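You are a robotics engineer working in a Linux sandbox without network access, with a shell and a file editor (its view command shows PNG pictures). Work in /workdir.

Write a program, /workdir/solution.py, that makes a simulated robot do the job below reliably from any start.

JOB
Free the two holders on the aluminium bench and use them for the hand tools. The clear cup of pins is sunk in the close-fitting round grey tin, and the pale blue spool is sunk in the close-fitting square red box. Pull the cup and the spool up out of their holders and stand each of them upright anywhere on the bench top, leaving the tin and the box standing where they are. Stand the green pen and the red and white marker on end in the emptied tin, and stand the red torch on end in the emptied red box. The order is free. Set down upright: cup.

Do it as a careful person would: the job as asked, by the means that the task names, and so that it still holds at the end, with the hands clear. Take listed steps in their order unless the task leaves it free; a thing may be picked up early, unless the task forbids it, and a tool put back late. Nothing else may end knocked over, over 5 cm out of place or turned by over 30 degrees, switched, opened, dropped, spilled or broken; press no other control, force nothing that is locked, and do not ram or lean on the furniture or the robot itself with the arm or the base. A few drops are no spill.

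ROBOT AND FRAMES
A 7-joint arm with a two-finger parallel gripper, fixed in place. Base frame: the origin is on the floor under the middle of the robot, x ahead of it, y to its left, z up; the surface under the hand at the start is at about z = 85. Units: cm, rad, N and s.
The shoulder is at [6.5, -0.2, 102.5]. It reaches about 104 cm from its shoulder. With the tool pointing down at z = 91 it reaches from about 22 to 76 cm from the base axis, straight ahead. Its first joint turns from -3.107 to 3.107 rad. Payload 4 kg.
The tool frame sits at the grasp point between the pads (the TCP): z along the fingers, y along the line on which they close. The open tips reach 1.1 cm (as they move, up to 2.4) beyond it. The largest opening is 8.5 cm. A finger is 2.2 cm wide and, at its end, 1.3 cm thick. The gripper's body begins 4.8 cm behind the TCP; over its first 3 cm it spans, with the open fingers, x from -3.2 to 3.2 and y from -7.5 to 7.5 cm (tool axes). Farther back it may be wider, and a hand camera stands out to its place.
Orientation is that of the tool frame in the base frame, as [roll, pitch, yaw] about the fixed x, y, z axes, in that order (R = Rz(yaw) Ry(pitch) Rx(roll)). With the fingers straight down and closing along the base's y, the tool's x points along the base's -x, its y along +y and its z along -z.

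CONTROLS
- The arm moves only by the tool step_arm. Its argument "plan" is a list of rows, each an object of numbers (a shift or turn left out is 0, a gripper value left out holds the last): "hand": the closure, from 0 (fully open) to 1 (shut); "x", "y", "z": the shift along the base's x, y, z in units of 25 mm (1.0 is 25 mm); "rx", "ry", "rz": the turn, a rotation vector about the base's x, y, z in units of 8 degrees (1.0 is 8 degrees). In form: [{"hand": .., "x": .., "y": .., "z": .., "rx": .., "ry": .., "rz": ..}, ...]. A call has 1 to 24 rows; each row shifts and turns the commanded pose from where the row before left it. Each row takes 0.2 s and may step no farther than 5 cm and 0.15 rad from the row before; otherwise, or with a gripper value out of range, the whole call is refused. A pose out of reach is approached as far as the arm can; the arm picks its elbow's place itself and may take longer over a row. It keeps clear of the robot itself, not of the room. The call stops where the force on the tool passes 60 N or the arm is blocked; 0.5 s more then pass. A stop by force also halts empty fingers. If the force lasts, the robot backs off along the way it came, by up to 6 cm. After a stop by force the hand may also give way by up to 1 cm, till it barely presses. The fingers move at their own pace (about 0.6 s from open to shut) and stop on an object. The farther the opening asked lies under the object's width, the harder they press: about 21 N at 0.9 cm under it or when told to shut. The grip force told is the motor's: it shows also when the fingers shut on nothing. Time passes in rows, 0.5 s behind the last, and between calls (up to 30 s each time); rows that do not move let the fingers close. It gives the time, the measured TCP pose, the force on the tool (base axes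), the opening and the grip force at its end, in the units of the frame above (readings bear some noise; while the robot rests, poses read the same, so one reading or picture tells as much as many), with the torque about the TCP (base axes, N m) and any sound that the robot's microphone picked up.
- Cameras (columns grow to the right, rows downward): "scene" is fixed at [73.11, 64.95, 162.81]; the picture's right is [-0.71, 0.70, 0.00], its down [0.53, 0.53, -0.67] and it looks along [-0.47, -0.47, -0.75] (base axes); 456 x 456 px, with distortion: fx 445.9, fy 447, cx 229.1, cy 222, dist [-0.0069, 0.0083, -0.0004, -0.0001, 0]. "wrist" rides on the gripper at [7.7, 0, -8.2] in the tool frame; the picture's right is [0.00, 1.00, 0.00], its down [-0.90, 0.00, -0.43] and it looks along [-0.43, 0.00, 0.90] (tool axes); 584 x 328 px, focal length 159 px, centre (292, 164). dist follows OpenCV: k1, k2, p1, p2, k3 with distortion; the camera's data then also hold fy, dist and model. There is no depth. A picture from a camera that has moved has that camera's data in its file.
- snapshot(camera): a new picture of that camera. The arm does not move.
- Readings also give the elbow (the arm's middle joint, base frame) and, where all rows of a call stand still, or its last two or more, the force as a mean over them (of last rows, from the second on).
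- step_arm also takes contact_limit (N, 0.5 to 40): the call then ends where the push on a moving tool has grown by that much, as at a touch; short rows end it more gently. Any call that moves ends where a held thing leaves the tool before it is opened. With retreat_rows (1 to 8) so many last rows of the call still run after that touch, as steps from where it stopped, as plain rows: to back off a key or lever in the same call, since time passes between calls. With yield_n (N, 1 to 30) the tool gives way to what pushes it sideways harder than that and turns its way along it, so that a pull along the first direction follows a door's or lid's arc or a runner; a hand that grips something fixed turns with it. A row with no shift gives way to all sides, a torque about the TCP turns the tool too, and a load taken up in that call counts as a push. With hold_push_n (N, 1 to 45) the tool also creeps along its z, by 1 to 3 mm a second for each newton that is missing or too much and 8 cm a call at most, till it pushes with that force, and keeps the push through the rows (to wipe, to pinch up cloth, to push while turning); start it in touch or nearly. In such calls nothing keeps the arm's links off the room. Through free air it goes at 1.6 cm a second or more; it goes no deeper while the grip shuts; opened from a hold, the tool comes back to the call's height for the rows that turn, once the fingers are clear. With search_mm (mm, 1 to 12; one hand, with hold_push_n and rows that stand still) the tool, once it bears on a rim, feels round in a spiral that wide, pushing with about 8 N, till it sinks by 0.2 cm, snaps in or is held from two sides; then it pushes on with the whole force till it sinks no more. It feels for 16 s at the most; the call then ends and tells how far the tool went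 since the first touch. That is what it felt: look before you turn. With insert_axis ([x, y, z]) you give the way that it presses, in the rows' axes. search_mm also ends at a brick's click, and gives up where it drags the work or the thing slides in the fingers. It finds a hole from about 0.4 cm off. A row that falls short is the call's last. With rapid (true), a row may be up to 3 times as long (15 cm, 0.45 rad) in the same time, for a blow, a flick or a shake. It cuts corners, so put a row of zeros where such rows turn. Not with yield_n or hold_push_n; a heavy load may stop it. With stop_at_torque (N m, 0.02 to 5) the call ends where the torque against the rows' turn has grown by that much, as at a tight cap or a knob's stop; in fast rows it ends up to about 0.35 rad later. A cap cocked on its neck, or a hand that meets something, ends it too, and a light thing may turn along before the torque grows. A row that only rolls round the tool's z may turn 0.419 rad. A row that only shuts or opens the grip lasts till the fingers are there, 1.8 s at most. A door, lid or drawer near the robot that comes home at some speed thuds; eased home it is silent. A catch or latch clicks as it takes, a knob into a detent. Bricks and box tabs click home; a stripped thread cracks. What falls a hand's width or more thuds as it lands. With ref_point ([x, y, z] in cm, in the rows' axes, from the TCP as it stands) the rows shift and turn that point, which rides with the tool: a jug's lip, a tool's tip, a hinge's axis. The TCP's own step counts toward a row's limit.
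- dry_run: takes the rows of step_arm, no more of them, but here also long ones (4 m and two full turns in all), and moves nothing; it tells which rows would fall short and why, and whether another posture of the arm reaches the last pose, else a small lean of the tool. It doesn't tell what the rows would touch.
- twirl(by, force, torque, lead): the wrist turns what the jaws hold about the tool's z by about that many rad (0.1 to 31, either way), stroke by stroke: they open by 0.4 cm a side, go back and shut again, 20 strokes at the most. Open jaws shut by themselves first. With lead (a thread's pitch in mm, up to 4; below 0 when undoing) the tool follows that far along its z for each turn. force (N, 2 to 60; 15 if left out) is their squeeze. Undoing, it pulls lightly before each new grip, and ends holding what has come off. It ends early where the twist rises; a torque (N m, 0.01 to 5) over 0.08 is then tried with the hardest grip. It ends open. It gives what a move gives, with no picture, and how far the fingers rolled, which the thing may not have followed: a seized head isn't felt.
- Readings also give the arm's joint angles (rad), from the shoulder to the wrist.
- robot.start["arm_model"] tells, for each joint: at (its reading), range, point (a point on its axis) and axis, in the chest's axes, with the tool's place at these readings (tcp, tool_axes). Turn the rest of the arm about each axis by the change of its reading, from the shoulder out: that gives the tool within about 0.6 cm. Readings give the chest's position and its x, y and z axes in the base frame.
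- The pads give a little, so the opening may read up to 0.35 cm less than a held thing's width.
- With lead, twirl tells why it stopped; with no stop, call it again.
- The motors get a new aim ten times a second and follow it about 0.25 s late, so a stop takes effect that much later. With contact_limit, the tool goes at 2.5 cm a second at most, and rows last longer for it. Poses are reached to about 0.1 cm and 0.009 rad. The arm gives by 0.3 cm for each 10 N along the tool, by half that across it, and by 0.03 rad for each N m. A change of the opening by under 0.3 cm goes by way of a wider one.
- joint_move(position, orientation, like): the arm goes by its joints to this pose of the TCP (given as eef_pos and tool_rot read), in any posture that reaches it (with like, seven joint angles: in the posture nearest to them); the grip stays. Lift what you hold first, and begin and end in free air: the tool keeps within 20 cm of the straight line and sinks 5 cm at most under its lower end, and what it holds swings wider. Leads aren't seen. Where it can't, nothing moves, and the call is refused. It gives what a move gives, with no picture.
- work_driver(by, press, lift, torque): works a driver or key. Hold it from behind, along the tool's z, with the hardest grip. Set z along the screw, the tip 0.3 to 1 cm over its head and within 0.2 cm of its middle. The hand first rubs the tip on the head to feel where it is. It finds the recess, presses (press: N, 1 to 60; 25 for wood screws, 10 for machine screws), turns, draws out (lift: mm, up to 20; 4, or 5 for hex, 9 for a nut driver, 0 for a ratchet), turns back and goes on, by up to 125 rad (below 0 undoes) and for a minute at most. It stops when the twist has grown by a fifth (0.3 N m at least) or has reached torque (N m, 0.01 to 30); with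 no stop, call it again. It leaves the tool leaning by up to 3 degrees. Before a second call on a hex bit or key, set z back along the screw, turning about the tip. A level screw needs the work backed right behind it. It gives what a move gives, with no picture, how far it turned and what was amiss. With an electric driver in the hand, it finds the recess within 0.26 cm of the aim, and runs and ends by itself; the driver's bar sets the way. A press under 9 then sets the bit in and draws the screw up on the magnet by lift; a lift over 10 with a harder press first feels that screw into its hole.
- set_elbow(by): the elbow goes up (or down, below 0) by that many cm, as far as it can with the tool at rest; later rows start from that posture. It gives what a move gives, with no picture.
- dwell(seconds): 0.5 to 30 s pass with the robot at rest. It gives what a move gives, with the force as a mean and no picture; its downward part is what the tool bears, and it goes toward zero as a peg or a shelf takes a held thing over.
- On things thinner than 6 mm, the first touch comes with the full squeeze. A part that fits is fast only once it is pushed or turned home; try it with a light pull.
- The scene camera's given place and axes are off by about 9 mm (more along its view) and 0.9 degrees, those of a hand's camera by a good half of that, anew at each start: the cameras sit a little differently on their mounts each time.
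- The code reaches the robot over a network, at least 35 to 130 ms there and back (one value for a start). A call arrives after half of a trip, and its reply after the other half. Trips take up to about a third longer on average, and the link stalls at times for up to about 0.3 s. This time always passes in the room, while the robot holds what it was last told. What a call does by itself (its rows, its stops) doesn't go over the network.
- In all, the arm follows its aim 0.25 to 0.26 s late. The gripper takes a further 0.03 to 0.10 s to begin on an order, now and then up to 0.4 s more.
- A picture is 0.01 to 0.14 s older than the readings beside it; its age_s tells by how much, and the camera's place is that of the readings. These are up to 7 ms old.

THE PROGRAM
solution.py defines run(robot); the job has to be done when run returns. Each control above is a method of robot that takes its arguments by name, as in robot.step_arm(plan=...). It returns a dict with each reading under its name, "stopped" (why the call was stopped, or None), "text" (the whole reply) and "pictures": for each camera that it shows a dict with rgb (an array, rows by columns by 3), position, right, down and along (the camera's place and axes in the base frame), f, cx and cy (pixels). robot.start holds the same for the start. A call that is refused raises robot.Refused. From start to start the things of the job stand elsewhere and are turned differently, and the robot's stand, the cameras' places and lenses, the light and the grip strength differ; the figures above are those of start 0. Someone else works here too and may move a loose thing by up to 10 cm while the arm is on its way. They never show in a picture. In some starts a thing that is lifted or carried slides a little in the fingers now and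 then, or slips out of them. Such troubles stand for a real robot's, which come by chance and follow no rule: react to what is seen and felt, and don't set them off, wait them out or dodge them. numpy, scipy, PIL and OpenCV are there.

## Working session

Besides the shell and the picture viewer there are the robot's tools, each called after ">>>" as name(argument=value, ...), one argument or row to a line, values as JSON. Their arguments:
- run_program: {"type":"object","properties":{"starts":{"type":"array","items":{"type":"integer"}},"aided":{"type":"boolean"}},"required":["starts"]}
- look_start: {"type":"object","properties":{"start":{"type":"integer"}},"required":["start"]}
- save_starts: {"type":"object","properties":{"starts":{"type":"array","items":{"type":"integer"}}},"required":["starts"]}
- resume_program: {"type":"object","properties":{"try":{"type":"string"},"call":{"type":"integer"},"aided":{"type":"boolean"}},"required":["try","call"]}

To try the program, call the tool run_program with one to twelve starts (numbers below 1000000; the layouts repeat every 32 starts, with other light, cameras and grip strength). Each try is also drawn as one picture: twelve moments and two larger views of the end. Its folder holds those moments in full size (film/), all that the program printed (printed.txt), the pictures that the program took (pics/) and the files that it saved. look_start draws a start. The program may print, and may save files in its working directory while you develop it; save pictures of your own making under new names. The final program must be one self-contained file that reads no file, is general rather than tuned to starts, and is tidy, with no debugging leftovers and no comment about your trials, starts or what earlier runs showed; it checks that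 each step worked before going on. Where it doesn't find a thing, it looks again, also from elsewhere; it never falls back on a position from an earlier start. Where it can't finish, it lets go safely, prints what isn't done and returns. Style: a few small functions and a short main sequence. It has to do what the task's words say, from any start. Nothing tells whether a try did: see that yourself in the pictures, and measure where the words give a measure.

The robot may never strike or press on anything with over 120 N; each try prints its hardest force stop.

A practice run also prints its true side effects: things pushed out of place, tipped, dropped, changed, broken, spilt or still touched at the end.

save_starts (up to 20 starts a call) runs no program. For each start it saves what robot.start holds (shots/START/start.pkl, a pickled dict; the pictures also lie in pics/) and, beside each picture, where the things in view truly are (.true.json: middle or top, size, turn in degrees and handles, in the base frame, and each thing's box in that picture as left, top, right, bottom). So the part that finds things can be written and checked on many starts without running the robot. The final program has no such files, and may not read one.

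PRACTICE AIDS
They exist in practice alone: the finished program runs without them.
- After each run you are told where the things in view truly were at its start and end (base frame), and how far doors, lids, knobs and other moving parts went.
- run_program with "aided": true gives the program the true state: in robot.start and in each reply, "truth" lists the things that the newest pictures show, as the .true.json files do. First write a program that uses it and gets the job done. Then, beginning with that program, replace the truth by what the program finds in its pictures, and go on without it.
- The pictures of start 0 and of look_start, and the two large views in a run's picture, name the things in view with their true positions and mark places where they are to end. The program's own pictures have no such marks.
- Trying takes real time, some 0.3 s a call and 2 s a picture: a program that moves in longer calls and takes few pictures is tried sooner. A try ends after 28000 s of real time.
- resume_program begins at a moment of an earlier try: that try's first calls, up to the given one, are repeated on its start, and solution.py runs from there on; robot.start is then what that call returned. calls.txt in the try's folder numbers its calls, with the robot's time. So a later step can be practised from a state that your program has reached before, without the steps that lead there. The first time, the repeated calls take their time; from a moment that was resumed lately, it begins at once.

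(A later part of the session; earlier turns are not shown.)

View /workdir/pics/m_scene0.png

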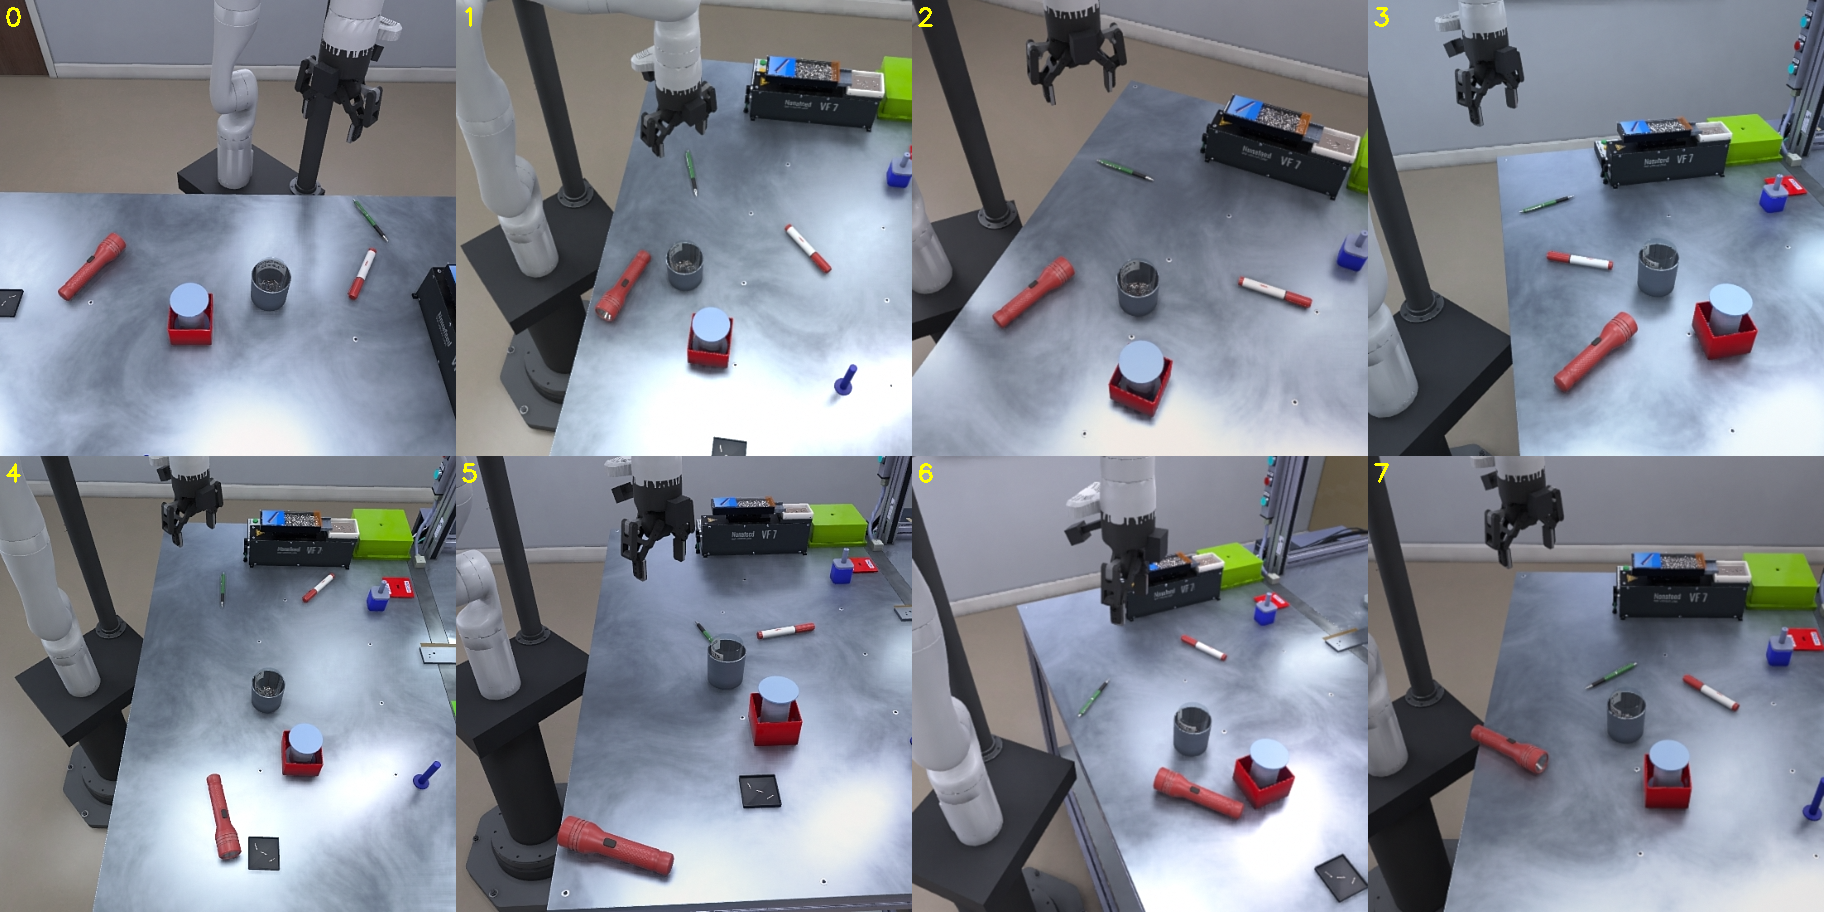

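View /workdir/pics/m_scene1.png

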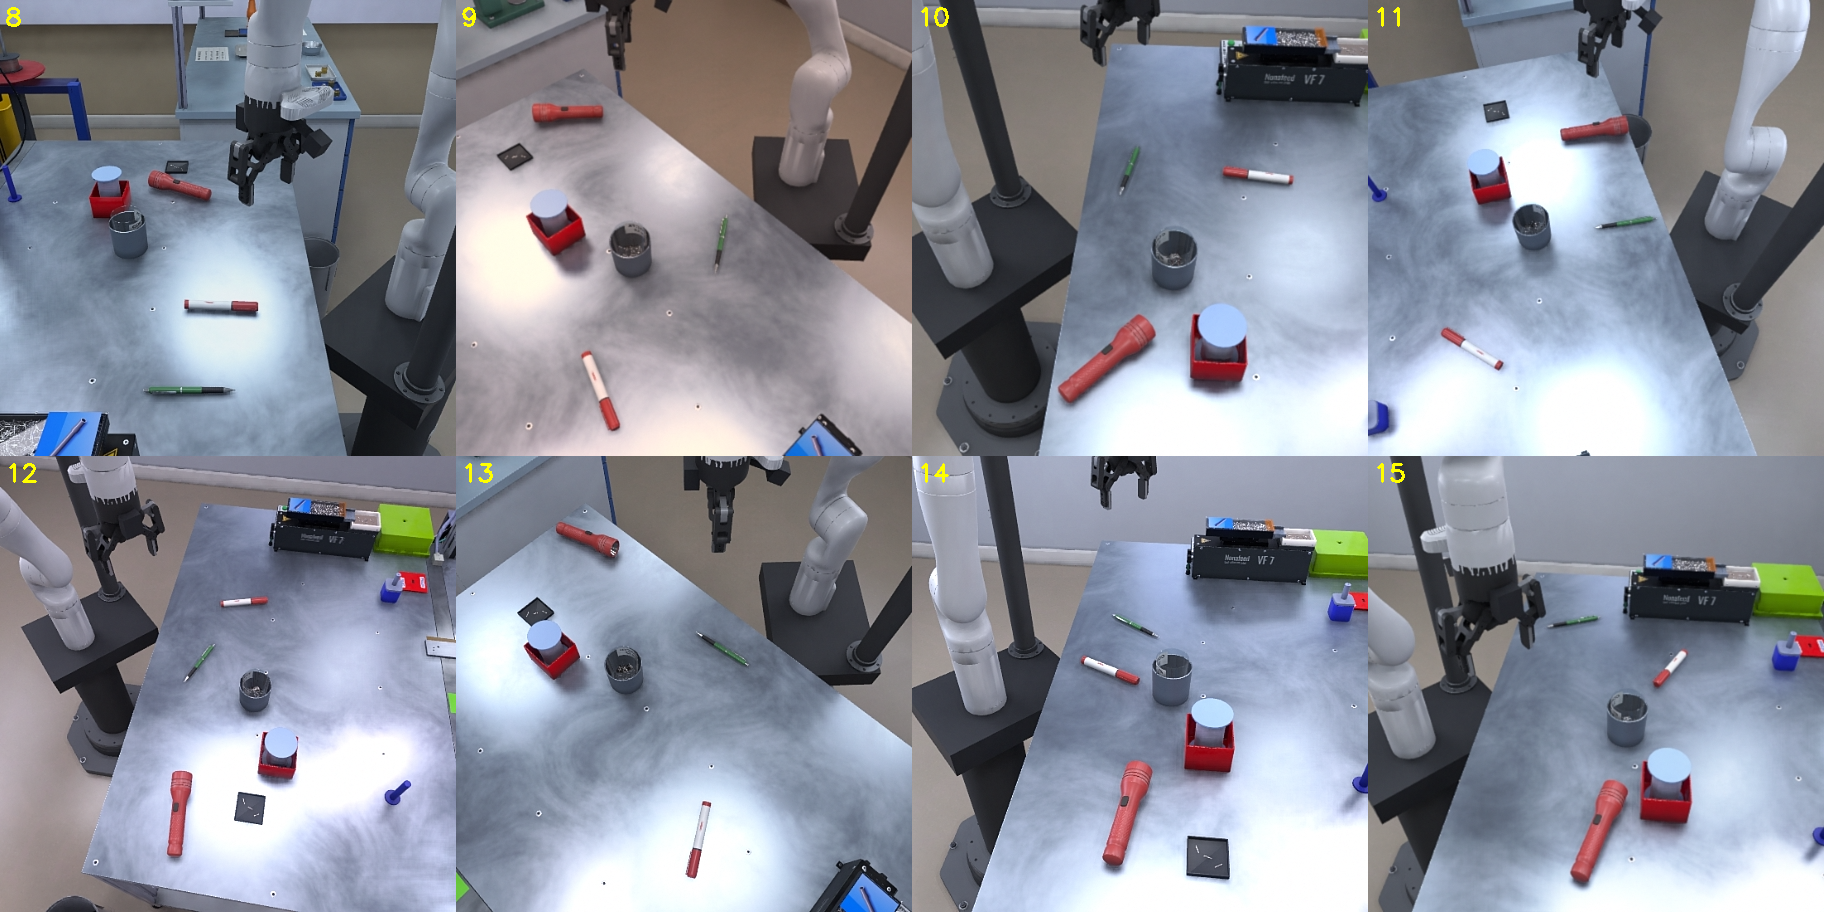

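View /workdir/pics/m_scene2.png

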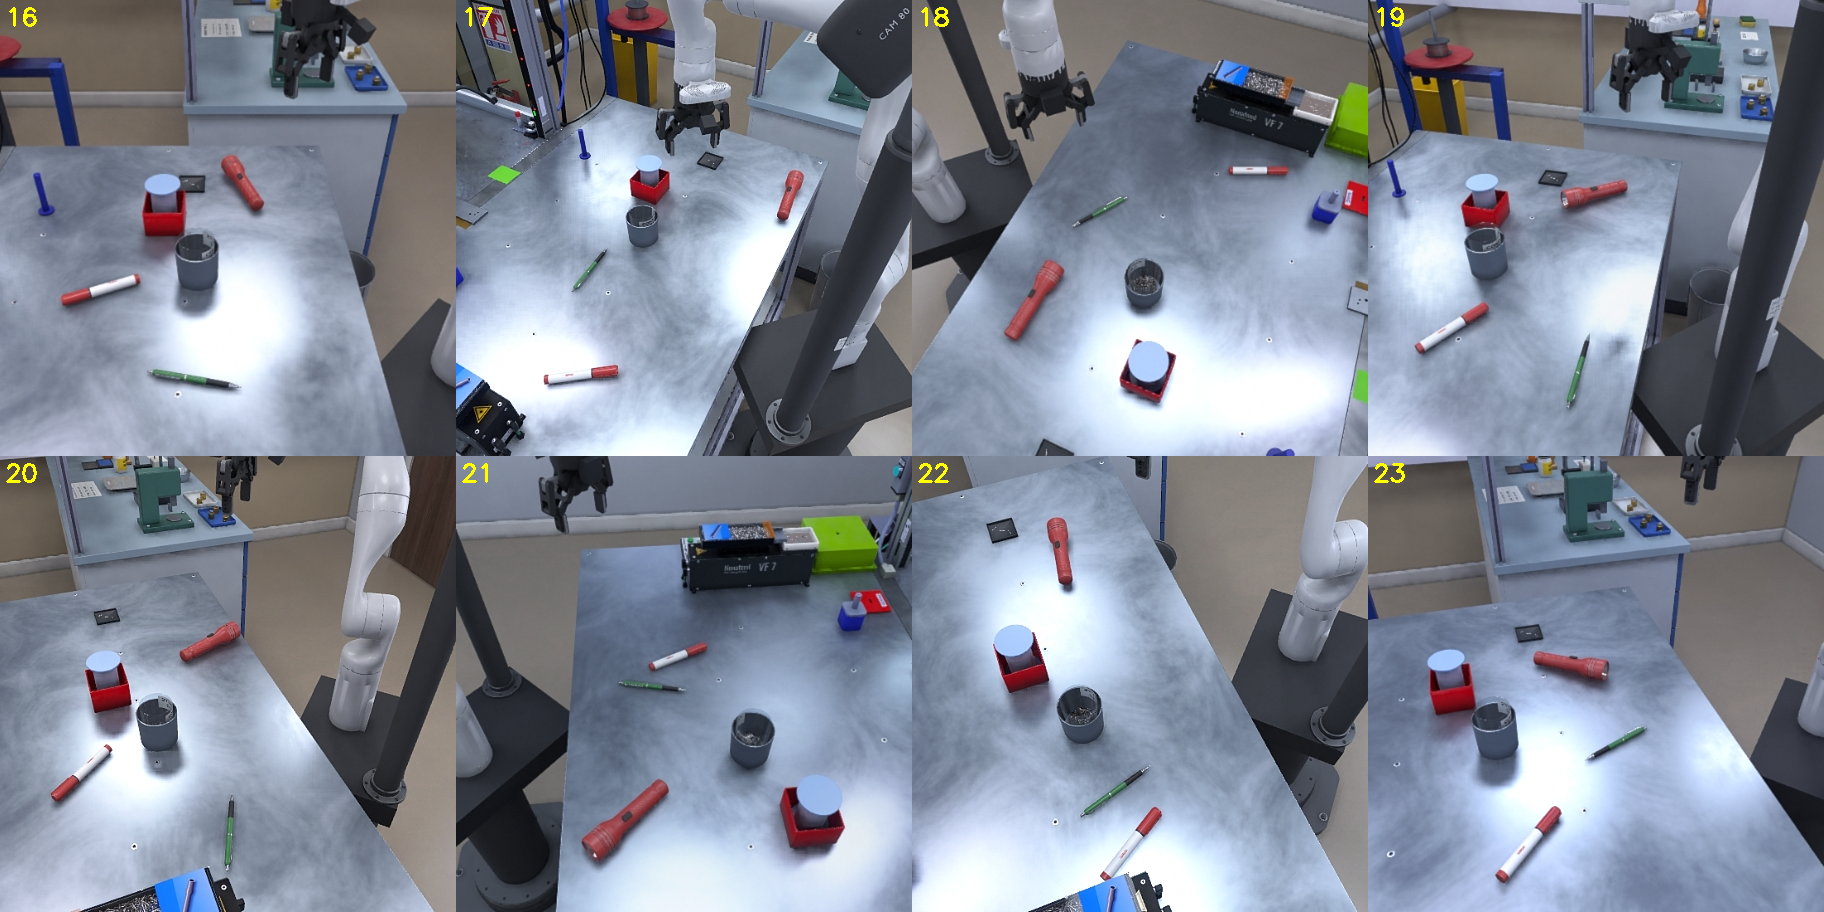

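View /workdir/pics/m_scene3.png

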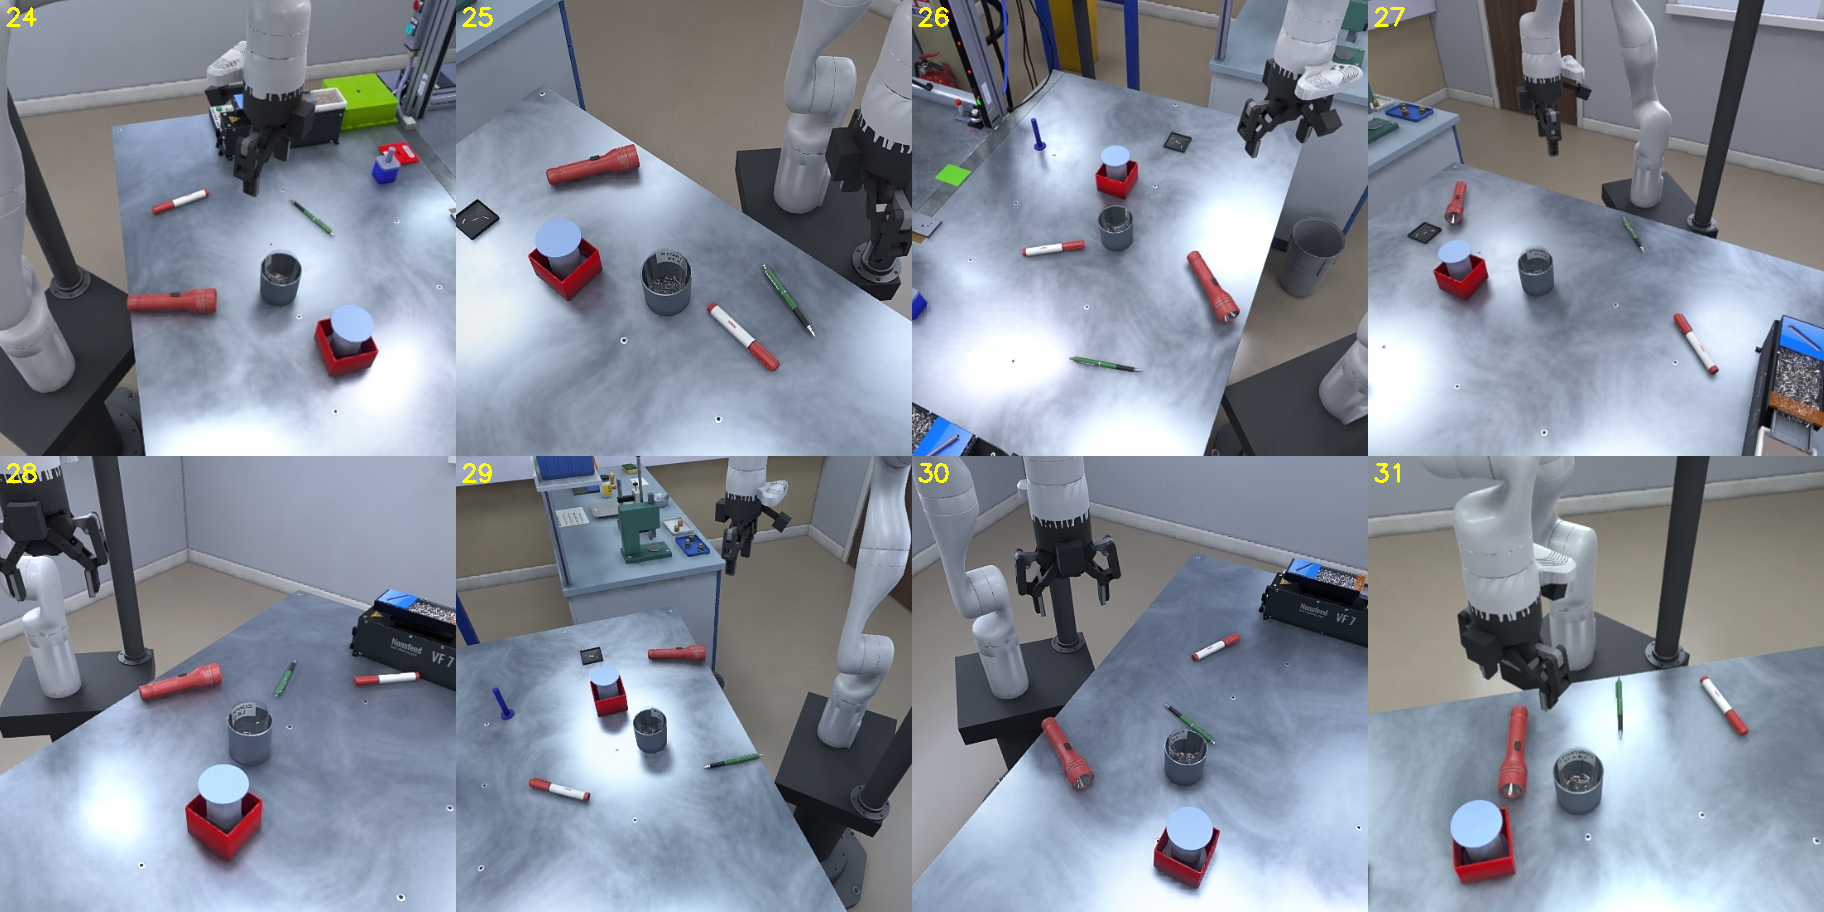

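View /workdir/pics/m_wrist0.png

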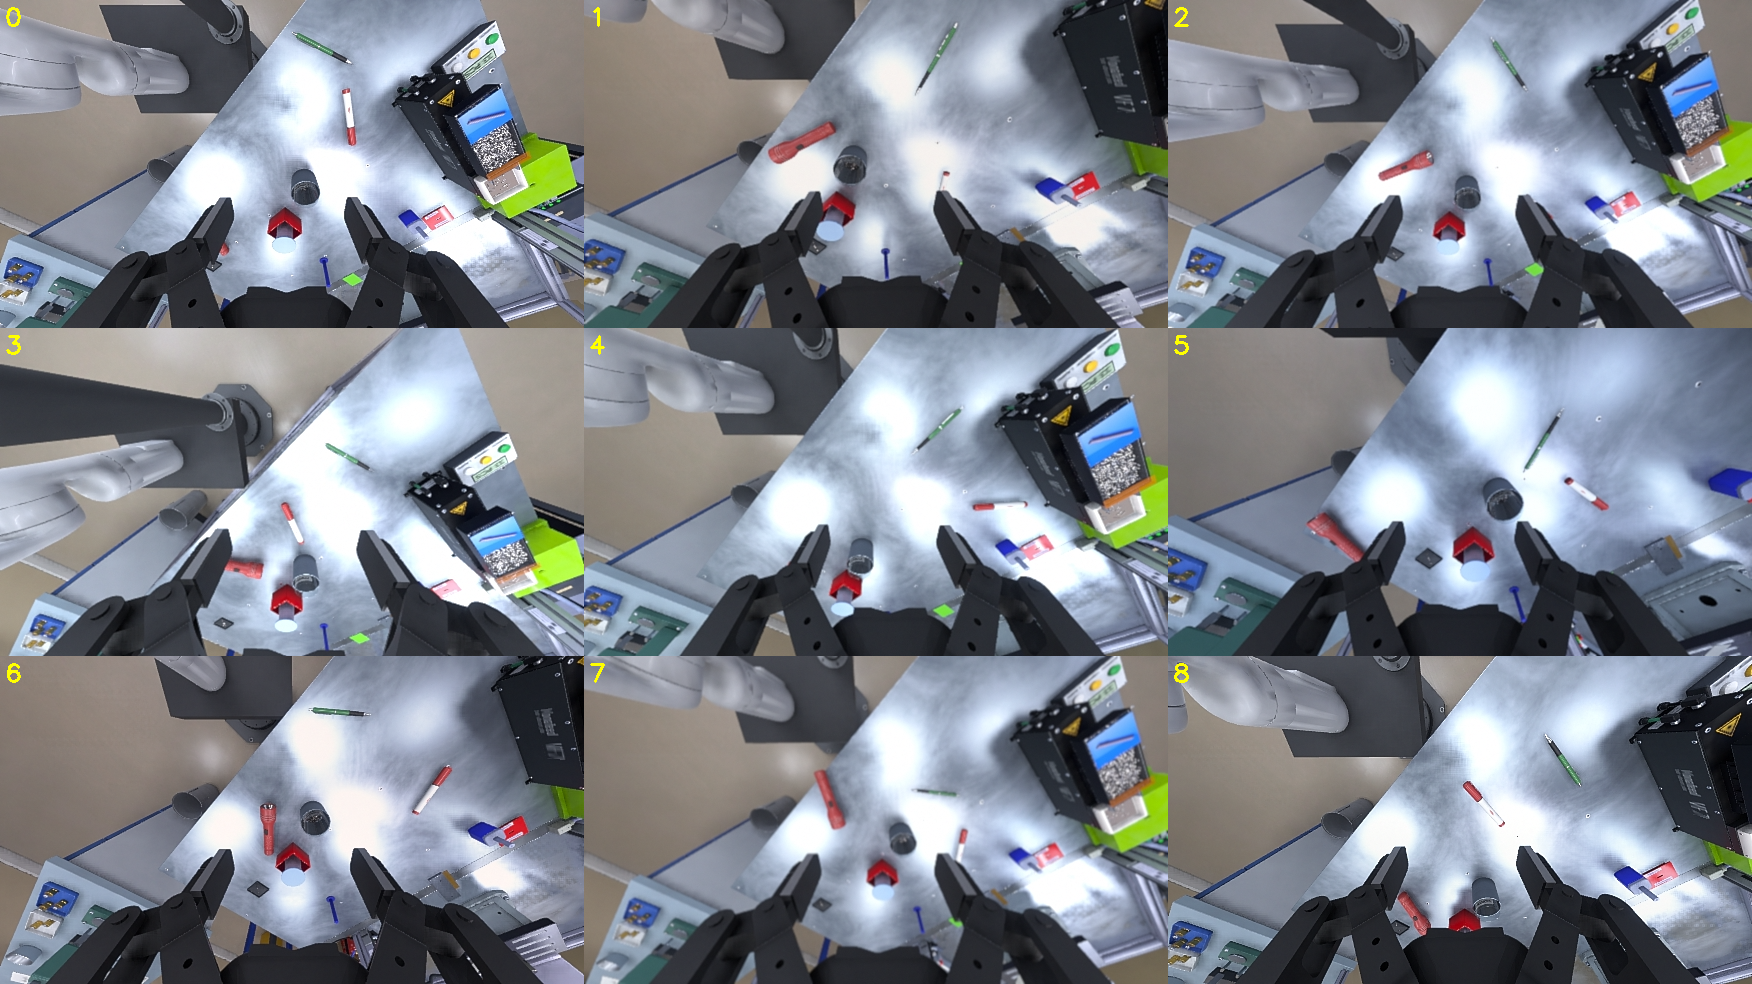

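```bash
cd /workdir; cat > stats.py <<'E'
import pickle, numpy as np, cv2, json
def load(i): return pickle.load(open(f'shots/{i}/start.pkl','rb'))
def truth(i):
    T={}
    for c in ('wrist','scene'):
        for t in json.load(open(f'shots/{i}/pics/000_{c}.true.json'))['things']: T[t['name']]=t
    return T
if __name__=='__main__':
  for i in range(40):
    T=truth(i); s=load(i)
    f=lambda n: '%6.1f %6.1f %5.0f'%(*T[n]['centre'][:2],T[n]['yaw']) if n in T else ' '*19
    print('%2d'%i,'tin',f('scrap tin'),'| box',f('reject box'),'| pen',f('pen'),'| mk',f('marker pen'),'| to',f('torch'),'|',T.get('aluminium bench top',{}).get('top'), s['eef_pos'])
  names=set()
  for i in range(40):
    for n,t in truth(i).items(): names.add((n,str(t.get('size'))))
  print(sorted(names))
  rows=[]
  for n in ['scrap tin','reject box','torch','marker pen','pen']:
    row=[]
    for i in [0,1,7,10,25,28]:
        T=truth(i); im=load(i)['pictures']['scene']['rgb']
        b=T[n]['box']; cx,cy=(b[0]+b[2])//2,(b[1]+b[3])//2-(8 if n in('scrap tin','reject box') else 0)
        r=42 if n in('scrap tin','reject box') else 55
        c=cv2.getRectSubPix(im,(2*r,2*r),(float(cx),float(cy)))
        row.append(cv2.resize(c,(300,300),interpolation=cv2.INTER_CUBIC))
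    rows.append(np.hstack(row))
  cv2.imwrite('pics/zoom.png',np.vstack(rows)[:,:,::-1])
E
python3 stats.py
```

```text
 0 tin   33.6   37.1   -45 | box   49.1   31.5   -45 | pen    2.0   40.2    68 | mk   16.0   47.5    16 | to   55.6    7.7  -169 | [47.0, 36.9, 85.0] [17.41, 33.34, 116.95]
 1 tin   35.2   21.1   -45 | box   50.8   15.4   -45 | pen   13.9   38.7   -28 | mk   45.9   45.5    -3 | to   30.2    9.7   -65 | [43.5, 40.5, 85.0] [26.23, 26.96, 114.8]
 2 tin   33.7   37.1   -45 | box   49.2   31.4   -45 | pen    2.1   46.3    43 | mk   42.0   61.0    47 | to   26.4   19.4   113 | [40.0, 44.0, 85.0] [14.27, 34.82, 118.83]
 3 tin   36.8   41.0   -45 | box   52.3   35.4   -45 | pen    3.5   49.6    62 | mk   21.2   37.5  -159 | to   36.6   20.0    79 | None [2.46, 37.55, 113.41]
 4 tin   48.5   27.3   -45 | box   64.1   21.7   -45 | pen   14.1   44.7   -44 | mk   32.6   64.9   -85 | to   61.7    0.7   -31 | [47.0, 36.9, 85.0] [19.39, 32.22, 114.14]
 5 tin   50.5   27.3   -45 | box   66.0   21.7   -45 | pen   39.2   35.5   157 | mk   51.1   48.5    57 | to   63.9  -13.8  -156 | [47.0, 44.0, 85.0] [42.18, 18.31, 111.11]
 6 tin   41.6   27.5   -45 | box   57.1   21.8   -45 | pen   17.2   32.3    86 | mk   35.3   59.4   161 | to   46.9   14.5   176 | [47.0, 44.0, 85.0] [31.0, 21.3, 119.95]
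 7 tin   42.4   35.4   -45 | box   58.0   29.7   -45 | pen   29.3   44.4   -97 | mk   47.8   55.5  -177 | to   31.0   14.9    13 | [50.5, 40.5, 85.0] [25.07, 28.08, 121.07]
 8 tin   52.4   38.3   -45 | box   67.9   32.6   -45 | pen   16.5   52.7  -135 | mk   25.7   37.0  -138 | to   61.9   16.4    20 | [47.0, 44.0, 85.0] [20.81, 31.34, 111.1]
 9 tin   42.4   35.4   -45 | box   58.0   29.7   -45 | pen   25.7   30.5    82 | mk   44.9   60.6   120 | to   62.7   -5.1     8 | [47.0, 44.0, 85.0] [45.69, 5.19, 111.1]
10 tin   38.2   24.1   -45 | box   53.7   18.4   -45 | pen   14.7   34.1   -56 | mk   32.9   51.8  -142 | to   43.8    5.0    90 | [47.0, 44.0, 85.0] [12.16, 35.6, 111.1]
11 tin   40.2   30.5   -45 | box   55.8   24.8   -45 | pen   24.6   18.0    40 | mk   36.7   56.9     1 | to   43.4   -0.7  -141 | [43.5, 40.5, 85.0] [37.28, 5.24, 116.01]
12 tin   59.0   25.9   -45 | box   74.5   20.3   -45 | pen   42.1   20.9   -67 | mk   32.3   42.9    61 | to   71.9   -4.0   141 | [54.1, 44.0, 85.0] [35.69, 12.01, 119.76]
13 tin   51.6   26.2   -45 | box   67.2   20.5   -45 | pen   30.5   19.7   -39 | mk   38.0   59.6    75 | to   61.7  -11.7   150 | [47.0, 44.0, 85.0] [33.96, 16.23, 119.77]
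14 tin   39.3   25.2   -45 | box   54.9   19.5   -45 | pen   16.9   34.4    10 | mk   26.7   19.7    19 | to   56.4    0.5   126 | [43.5, 40.5, 85.0] [12.37, 35.52, 113.69]
15 tin   40.4   30.4   -45 | box   55.9   24.7   -45 | pen    4.9   45.3  -112 | mk   32.9   50.6   -74 | to   53.8   12.1   119 | [47.0, 36.9, 85.0] [36.74, 8.24, 113.53]
16 tin   46.7   24.0   -45 | box   62.3   18.3   -45 | pen   31.0   39.4  -147 | mk   55.7   38.5    69 | to   59.5   -1.3   -25 | [43.5, 40.4, 85.0] [42.12, 2.44, 116.52]
17 tin   41.7   34.6   -45 | box   57.3   29.0   -45 | pen   34.9   48.5   -43 | mk    9.9   54.0   -99 | to   43.4   -5.5   -39 | [40.0, 44.0, 85.0] [39.65, 23.3, 111.11]
18 tin   49.5   35.4   -45 | box   65.0   29.7   -45 | pen   28.6   33.4   -79 | mk   32.4   71.1    68 | to   43.8   14.2   130 | [47.0, 44.0, 85.0] [24.59, 28.49, 111.12]
19 tin   42.0   34.9   -45 | box   57.5   29.3   -45 | pen   11.6   31.4   -43 | mk   29.8   45.9   -76 | to   52.0    4.3    86 | [39.9, 44.0, 85.0] [37.59, 1.99, 114.41]
20 tin   37.4   33.3   -45 | box   53.0   27.6   -45 | pen   16.3   46.2   -69 | mk   45.1   47.0    84 | to   41.6    2.5  -115 | [47.0, 36.9, 85.0] [37.59, -2.58, 119.6]
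21 tin   53.1   31.9   -45 | box   68.6   26.3   -45 | pen   29.2   31.9    31 | mk   28.0   41.6    68 | to   45.6    7.7   -94 | [50.5, 40.5, 85.0] [9.56, 36.39, 114.56]
22 tin   36.4   41.4   -45 | box   52.0   35.7   -45 | pen   25.6   50.1  -118 | mk   19.6   56.9  -104 | to   59.7    7.1   -55 | [50.5, 40.5, 85.0] [35.79, 11.7, 120.7]
23 tin   55.5   48.5   -45 | box   71.0   42.8   -45 | pen   37.0   37.8    66 | mk   38.2   62.2   -92 | to   56.1   23.2  -172 | [47.0, 51.1, 85.0] [35.87, 11.29, 123.02]
24 tin   37.8   32.9   -45 | box   53.4   27.2   -45 | pen   34.9   54.0   159 | mk    7.7   42.2  -121 | to   22.6   19.1    32 | [43.5, 40.4, 85.0] [34.55, 30.39, 116.08]
25 tin   33.3   26.2   -45 | box   48.9   20.6   -45 | pen   14.8   28.9   114 | mk   22.8   34.5   128 | to   45.0   -0.1  -170 | [39.9, 44.0, 85.0] [12.3, 35.57, 116.04]
26 tin   52.2   31.0   -45 | box   67.7   25.3   -45 | pen   25.1   42.6  -122 | mk   54.1   45.1  -102 | to   32.8   17.4  -179 | [50.5, 40.5, 85.0] [37.02, 6.89, 117.92]
27 tin   48.9   34.8   -45 | box   64.5   29.2   -45 | pen   22.4   26.7    89 | mk   23.5   59.9   -87 | to   63.4   -0.5    78 | [47.0, 44.0, 85.0] [40.84, 18.8, 111.13]
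28 tin   43.4   41.5   -45 | box   59.0   35.8   -45 | pen   23.4   51.8   152 | mk   26.5   71.9   -88 | to   25.0   29.7   104 | [50.5, 47.5, 85.0] [43.25, 15.63, 116.65]
29 tin   45.0   30.9   -45 | box   60.6   25.3   -45 | pen   25.8   28.1    40 | mk   55.8   51.1    12 | to   53.3    2.0  -155 | [50.5, 47.5, 85.0] [37.63, 1.61, 118.87]
30 tin   48.2   29.6   -45 | box   63.8   23.9   -45 | pen   38.4   34.3  -155 | mk   19.7   48.6   107 | to   38.7    9.2    13 | [47.0, 44.0, 85.0] [34.65, 14.63, 116.91]
31 tin   38.7   24.6   -45 | box   54.2   18.9   -45 | pen   20.6   20.7    33 | mk   10.2   36.1    58 | to   38.2   11.6    34 | [43.5, 40.5, 85.0] [42.14, 18.43, 111.1]
32 tin   33.6   37.1   -45 | box   49.1   31.5   -45 | pen    2.1   40.2    68 | mk   16.0   47.5    16 | to   55.6    7.6  -169 | [47.0, 36.9, 85.0] [24.8, 35.18, 111.1]
33 tin   35.2   21.1   -45 | box   50.8   15.4   -45 | pen   13.9   38.7   -28 | mk   45.9   45.5    -3 | to   30.2    9.7   -65 | [43.5, 40.5, 85.0] [15.82, 34.13, 113.49]
34 tin   33.6   37.1   -45 | box   49.2   31.4   -45 | pen    2.0   46.3    43 | mk   42.0   61.0    47 | to   26.4   19.4   113 | [39.9, 44.0, 85.0] [8.68, 36.63, 111.13]
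35 tin   36.8   41.0   -45 | box   52.3   35.4   -45 | pen    3.5   49.6    62 | mk   21.2   37.5  -159 | to   36.6   20.0    79 | [47.0, 44.0, 85.0] [28.1, 24.96, 119.63]
36 tin   48.5   27.3   -45 | box   64.1   21.6   -45 | pen   14.1   44.7   -44 | mk   32.7   64.9   -85 | to   61.7    0.7   -31 | [47.0, 36.9, 85.0] [37.48, -3.64, 118.77]
37 tin   50.5   27.3   -45 | box   66.0   21.6   -45 | pen   39.2   35.5   157 | mk   51.1   48.4    57 | to   63.9  -13.8  -156 | [47.0, 44.0, 85.0] [39.91, 25.24, 111.12]
38 tin   41.6   27.5   -45 | box   57.1   21.8   -45 | pen   17.2   32.3    86 | mk   35.3   59.4   161 | to   46.9   14.5   176 | [47.0, 44.0, 85.0] [13.99, 34.92, 115.92]
39 tin   42.4   35.4   -45 | box   58.0   29.7   -45 | pen   29.3   44.4   -97 | mk   47.8   55.5  -177 | to   31.0   14.9    13 | [50.5, 40.5, 85.0] [37.15, 6.29, 114.83]
[('aluminium bench top', '[120.7, 75.7]'), ('backlight button', 'None'), ('hopper lid', 'None'), ('light curtain test rod', '[3.3, 3.3, 9.2]'), ('marker pen', '[13.5, 2.0, 1.8]'), ('pen', '[14.2, 1.2, 1.0]'), ('pin cup', '[6.2, 6.0, 8.5]'), ('pressed parts dish', '[6.0, 6.0, 0.8]'), ('reject box', '[7.8, 7.8, 5.7]'), ('scrap tin', '[7.6, 7.4, 7.0]'), ('shake button', 'None'), ('sleeving spool', '[6.8, 6.8, 9.5]'), ('torch', '[16.7, 4.4, 4.4]')]
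```

View /workdir/pics/zoom.png

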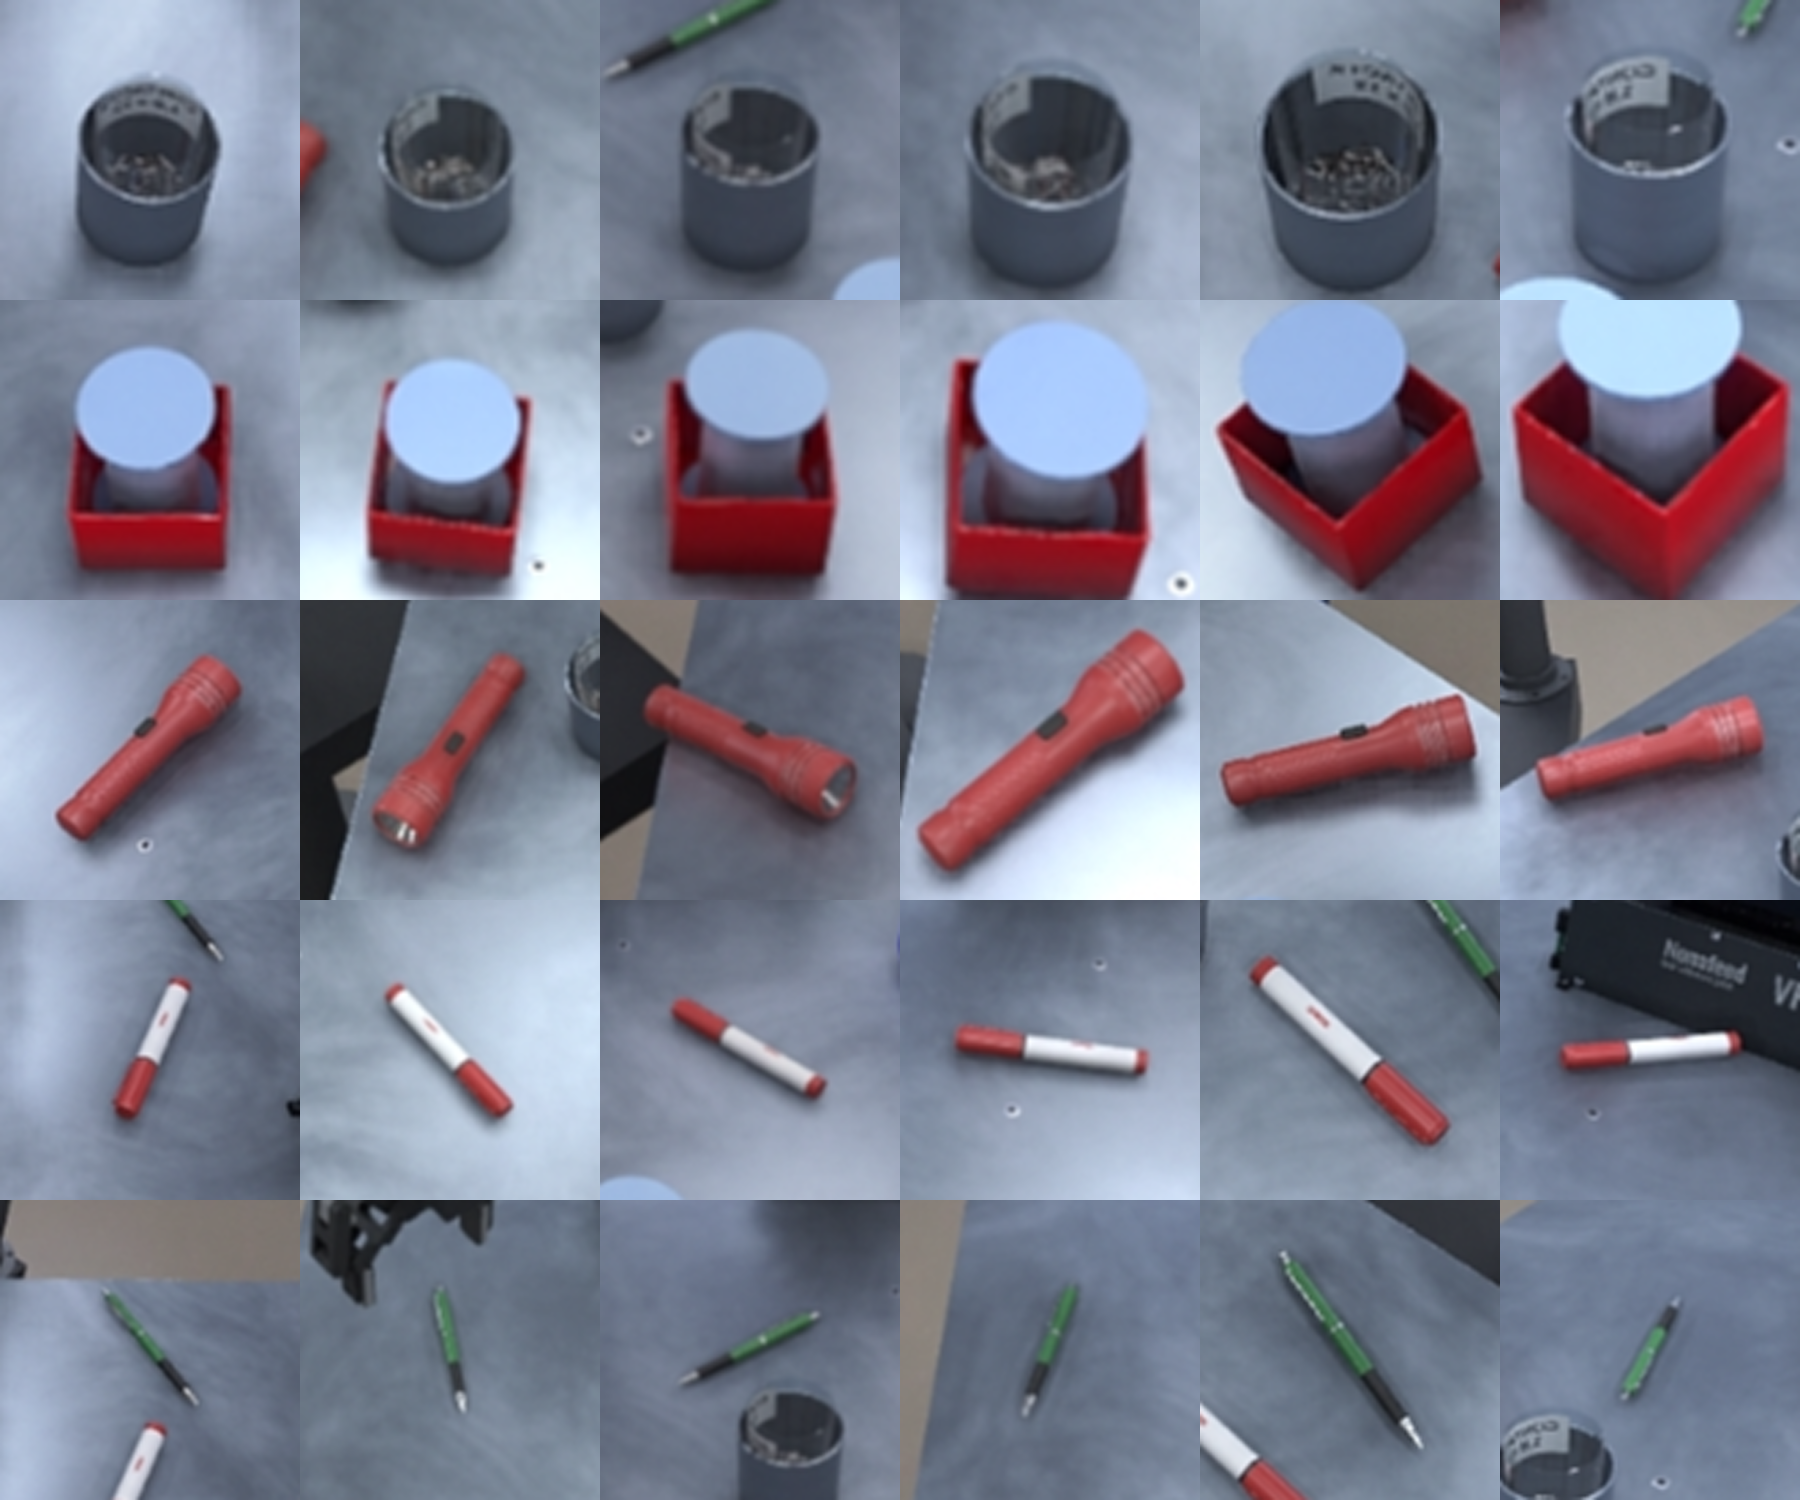

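```bash
cd /workdir; cat > solution.py <<'E'
import numpy as np, pickle, time
from scipy.spatial.transform import Rotation as Rot

def rot_of(r): return Rot.from_euler('xyz', r['tool_rot']).as_matrix()
def down(yaw, tilt=0.0):
    return (Rot.from_euler('z', yaw)*Rot.from_euler('y', -tilt)).as_matrix() @ np.diag([-1.,1,-1])
def run(robot):
    r = robot.start
    print(r.keys())
    print(r.get('truth'))
    T = {t['name']: t for t in r['truth']} if isinstance(r['truth'], list) else None
    log=[]
    def go(p, R, hand=None, step=4.0, **kw):
        nonlocal r
        d = np.array(p)-r['eef_pos']; w = Rot.from_matrix(R@rot_of(r).T).as_rotvec()
        n = int(max(1,np.ceil(max(np.linalg.norm(d)/step, np.linalg.norm(w)/0.14))))
        row = dict(zip(['x','y','z','rx','ry','rz'], map(float,[*(d/n/2.5), *(w/n/np.radians(8))])))
        if hand is not None: row['hand']=hand
        while n>0:
            t0=time.time()
            r = robot.step_arm(plan=[row]*min(n,24), **kw); n-=24
            print('go',np.round(p,2), r['eef_pos'], 'rot err %.4f'%np.linalg.norm(Rot.from_matrix(R@rot_of(r).T).as_rotvec()), r['stopped'], r['joint angles'], r['width'], r['force'], list(r['pictures']), 't',r['t'], 'real %.1f'%(time.time()-t0))
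    def snap(c='wrist'):
        s=robot.snapshot(camera=c); log.append((c,{k:v for k,v in s.items()},r['eef_pos'],r['tool_rot'])); return s
    s=snap(); print(s.keys(), s['text'])
    for n in ['scrap tin','reject box','torch','marker pen','pen']:
        c=np.array(T[n]['centre']); 
        for h,yaw in ((106,0),(99 if n in('scrap tin','reject box') else 92,0)):
            go([c[0]+2,c[1],h],down(yaw)); snap()
        go([c[0]+2,c[1],108],down(0))
    print(r['text'])
    c=np.array([42,45,108.]); go(c,down(0))
    for h in (0.25,0.5,0.75,1.0):
        r=robot.step_arm(plan=[{'hand':h}]); print(h,r['width'],r['finger_force'],r['t']); snap()
    snap('scene')
    for h in (1.0,0.75,0.5,0.28,0.0):
        go([42,47,89],down(0),hand=h)
        go([42,47,85],down(0),step=0.3,contact_limit=4); print(h,r['text'])
    go([42,47,100],down(0))
    pickle.dump(log,open('log.pkl','wb'))
E
```

```text
(no output)
```

>>> run_program(
  starts=[0],
  aided=true,
)

```text
start 0: the program ran to its end; ended at 56 s after 47 calls; force stops 0; side effects: none; picture: runs/004_start0/film.png
truly, at the start (base frame, cm): pin cup middle [33.6, 37.1, 89.7], turned -45.0 degrees; aluminium bench top top [47.0, 36.9, 85.0], turned -45.0 degrees; sleeving spool middle [49.1, 31.5, 90.1], turned -45.0 degrees; marker pen middle [16.0, 47.5, 85.9], turned 16.0 degrees; scrap tin middle [33.6, 37.1, 88.5], turned -45.0 degrees; pen middle [2.0, 40.2, 85.5], turned 68.0 degrees; torch middle [55.6, 7.7, 87.2], turned -169.0 degrees; reject box middle [49.1, 31.5, 87.9], turned -45.0 degrees; hopper lid middle [16.8, 68.2, 99.0], turned to -0.0 degrees (shut 0.0, open 112.0)
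truly, at the end (base frame, cm): pin cup middle [33.6, 37.1, 89.7], turned -45.0 degrees; aluminium bench top top [47.0, 36.9, 85.0], turned -45.0 degrees; sleeving spool middle [49.1, 31.5, 90.1], turned -45.0 degrees; marker pen middle [16.0, 47.5, 85.9], turned 16.0 degrees; scrap tin middle [33.6, 37.1, 88.5], turned -45.0 degrees; pen middle [2.0, 40.2, 85.5], turned 68.0 degrees; torch middle [55.6, 7.7, 87.2], turned -169.0 degrees; reject box middle [49.1, 31.5, 87.9], turned -45.0 degrees; turning post middle [47.6, 72.1, 89.3], turned -45.0 degrees; light curtain test rod middle [70.3, 46.3, 89.6], turned -45.0 degrees; hopper lid middle [16.8, 68.2, 99.0], turned to -0.0 degrees (shut 0.0, open 112.0); reject box lid middle [48.1, 82.0, 85.4], turned -45.0 degrees
truly, parts that move: hopper lid turns from 0 (shut) to 112 (open) degrees: -0 at the start, -0 to -0 on the way, -0 at the end; backlight button slides from 0 (shut) to 4 (open) mm: -0 at the start, -0 to -0 on the way, -0 at the end; shake button slides from 0 (shut) to 4 (open) mm: -0 at the start, -0 to -0 on the way, -0 at the end; feed button slides from 0 (shut) to 4 (open) mm: -0 at the start, -0 to -0 on the way, -0 at the end
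.23, 1.155, 2.077]
elbow: [28.29, 21.46, 130.73]
joints allow a turn about the tool's z of: [5.934, -1.396]
chest position: [-0.0, 0.01, 102.49]
chest axes: [[1.0, 0.0, 0.0], [0.0, 1.0, 0.0], [0.0, 0.0, 1.0]]
stopped in row 9: the force on the tool changed by as much as was asked; the commanded pose now lies on the row's line, as far along as the tool got
go [42 47 89] [41.98, 46.93, 89.07] rot err 0.0017 None [0.775, 0.819, -0.29, 1.157, 0.227, 1.197, 2.079] 6.07 [0.1, -1.5, -0.1] [] t 47.1 real 1.9
go [42 47 85] [41.96, 47.05, 86.88] rot err 0.0017 stopped in row 10: the force on the tool changed by as much as was asked; the commanded pose now lies on the row's line, as far along as the tool got [0.775, 0.845, -0.29, 1.182, 0.236, 1.148, 2.072] 6.12 [0.5, 0.8, 0.3] [] t 49.7 real 2.9
0.28 t: 49.7
eef_pos: [41.96, 47.05, 86.88]
tool_rot: [3.141, 0.0, 3.14]
force: [0.5, 0.8, 0.3]
torque: [0.0, 0.0, 0.04]
width: 6.12
finger_force: 0.6
joint angles: [0.775, 0.845, -0.29, 1.182, 0.236, 1.148, 2.072]
elbow: [28.99, 21.65, 130.71]
joints allow a turn about the tool's z of: [5.934, -1.396]
chest position: [-0.0, 0.01, 102.49]
chest axes: [[1.0, 0.0, 0.0], [0.0, 1.0, 0.0], [0.0, 0.0, 1.0]]
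stopped in row 10: the force on the tool changed by as much as was asked; the commanded pose now lies on the row's line, as far along as the tool got
go [42 47 89] [42.09, 46.98, 89.05] rot err 0.0017 None [0.773, 0.822, -0.297, 1.152, 0.232, 1.199, 2.077] 8.51 [0.7, -0.3, 0.5] [] t 51.0 real 1.3
go [42 47 85] [41.93, 46.98, 86.07] rot err 0.0066 stopped in row 12: the force on the tool changed by as much as was asked; the commanded pose now lies on the row's line, as far along as the tool got [0.771, 0.852, -0.297, 1.194, 0.246, 1.129, 2.072] 8.51 [0.0, -0.3, 1.1] [] t 54.1 real 3.8
0.0 t: 54.1
eef_pos: [41.93, 46.98, 86.07]
tool_rot: [3.141, 0.0, -3.135]
force: [0.0, -0.3, 1.1]
torque: [-0.01, -0.01, 0.02]
width: 8.51
finger_force: 0.0
joint angles: [0.771, 0.852, -0.297, 1.194, 0.246, 1.129, 2.072]
elbow: [29.1, 21.6, 130.13]
joints allow a turn about the tool's z of: [5.934, -1.396]
chest position: [-0.0, 0.01, 102.49]
chest axes: [[1.0, 0.0, 0.0], [0.0, 1.0, 0.0], [0.0, 0.0, 1.0]]
stopped in row 12: the force on the tool changed by as much as was asked; the commanded pose now lies on the row's line, as far along as the tool got
go [ 42  47 100] [42.0, 47.08, 99.89] rot err 0.0043 None [0.777, 0.754, -0.33, 0.927, 0.222, 1.492, 2.1] 8.51 [0.2, 1.0, -0.1] [] t 55.5 real 1.6
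```

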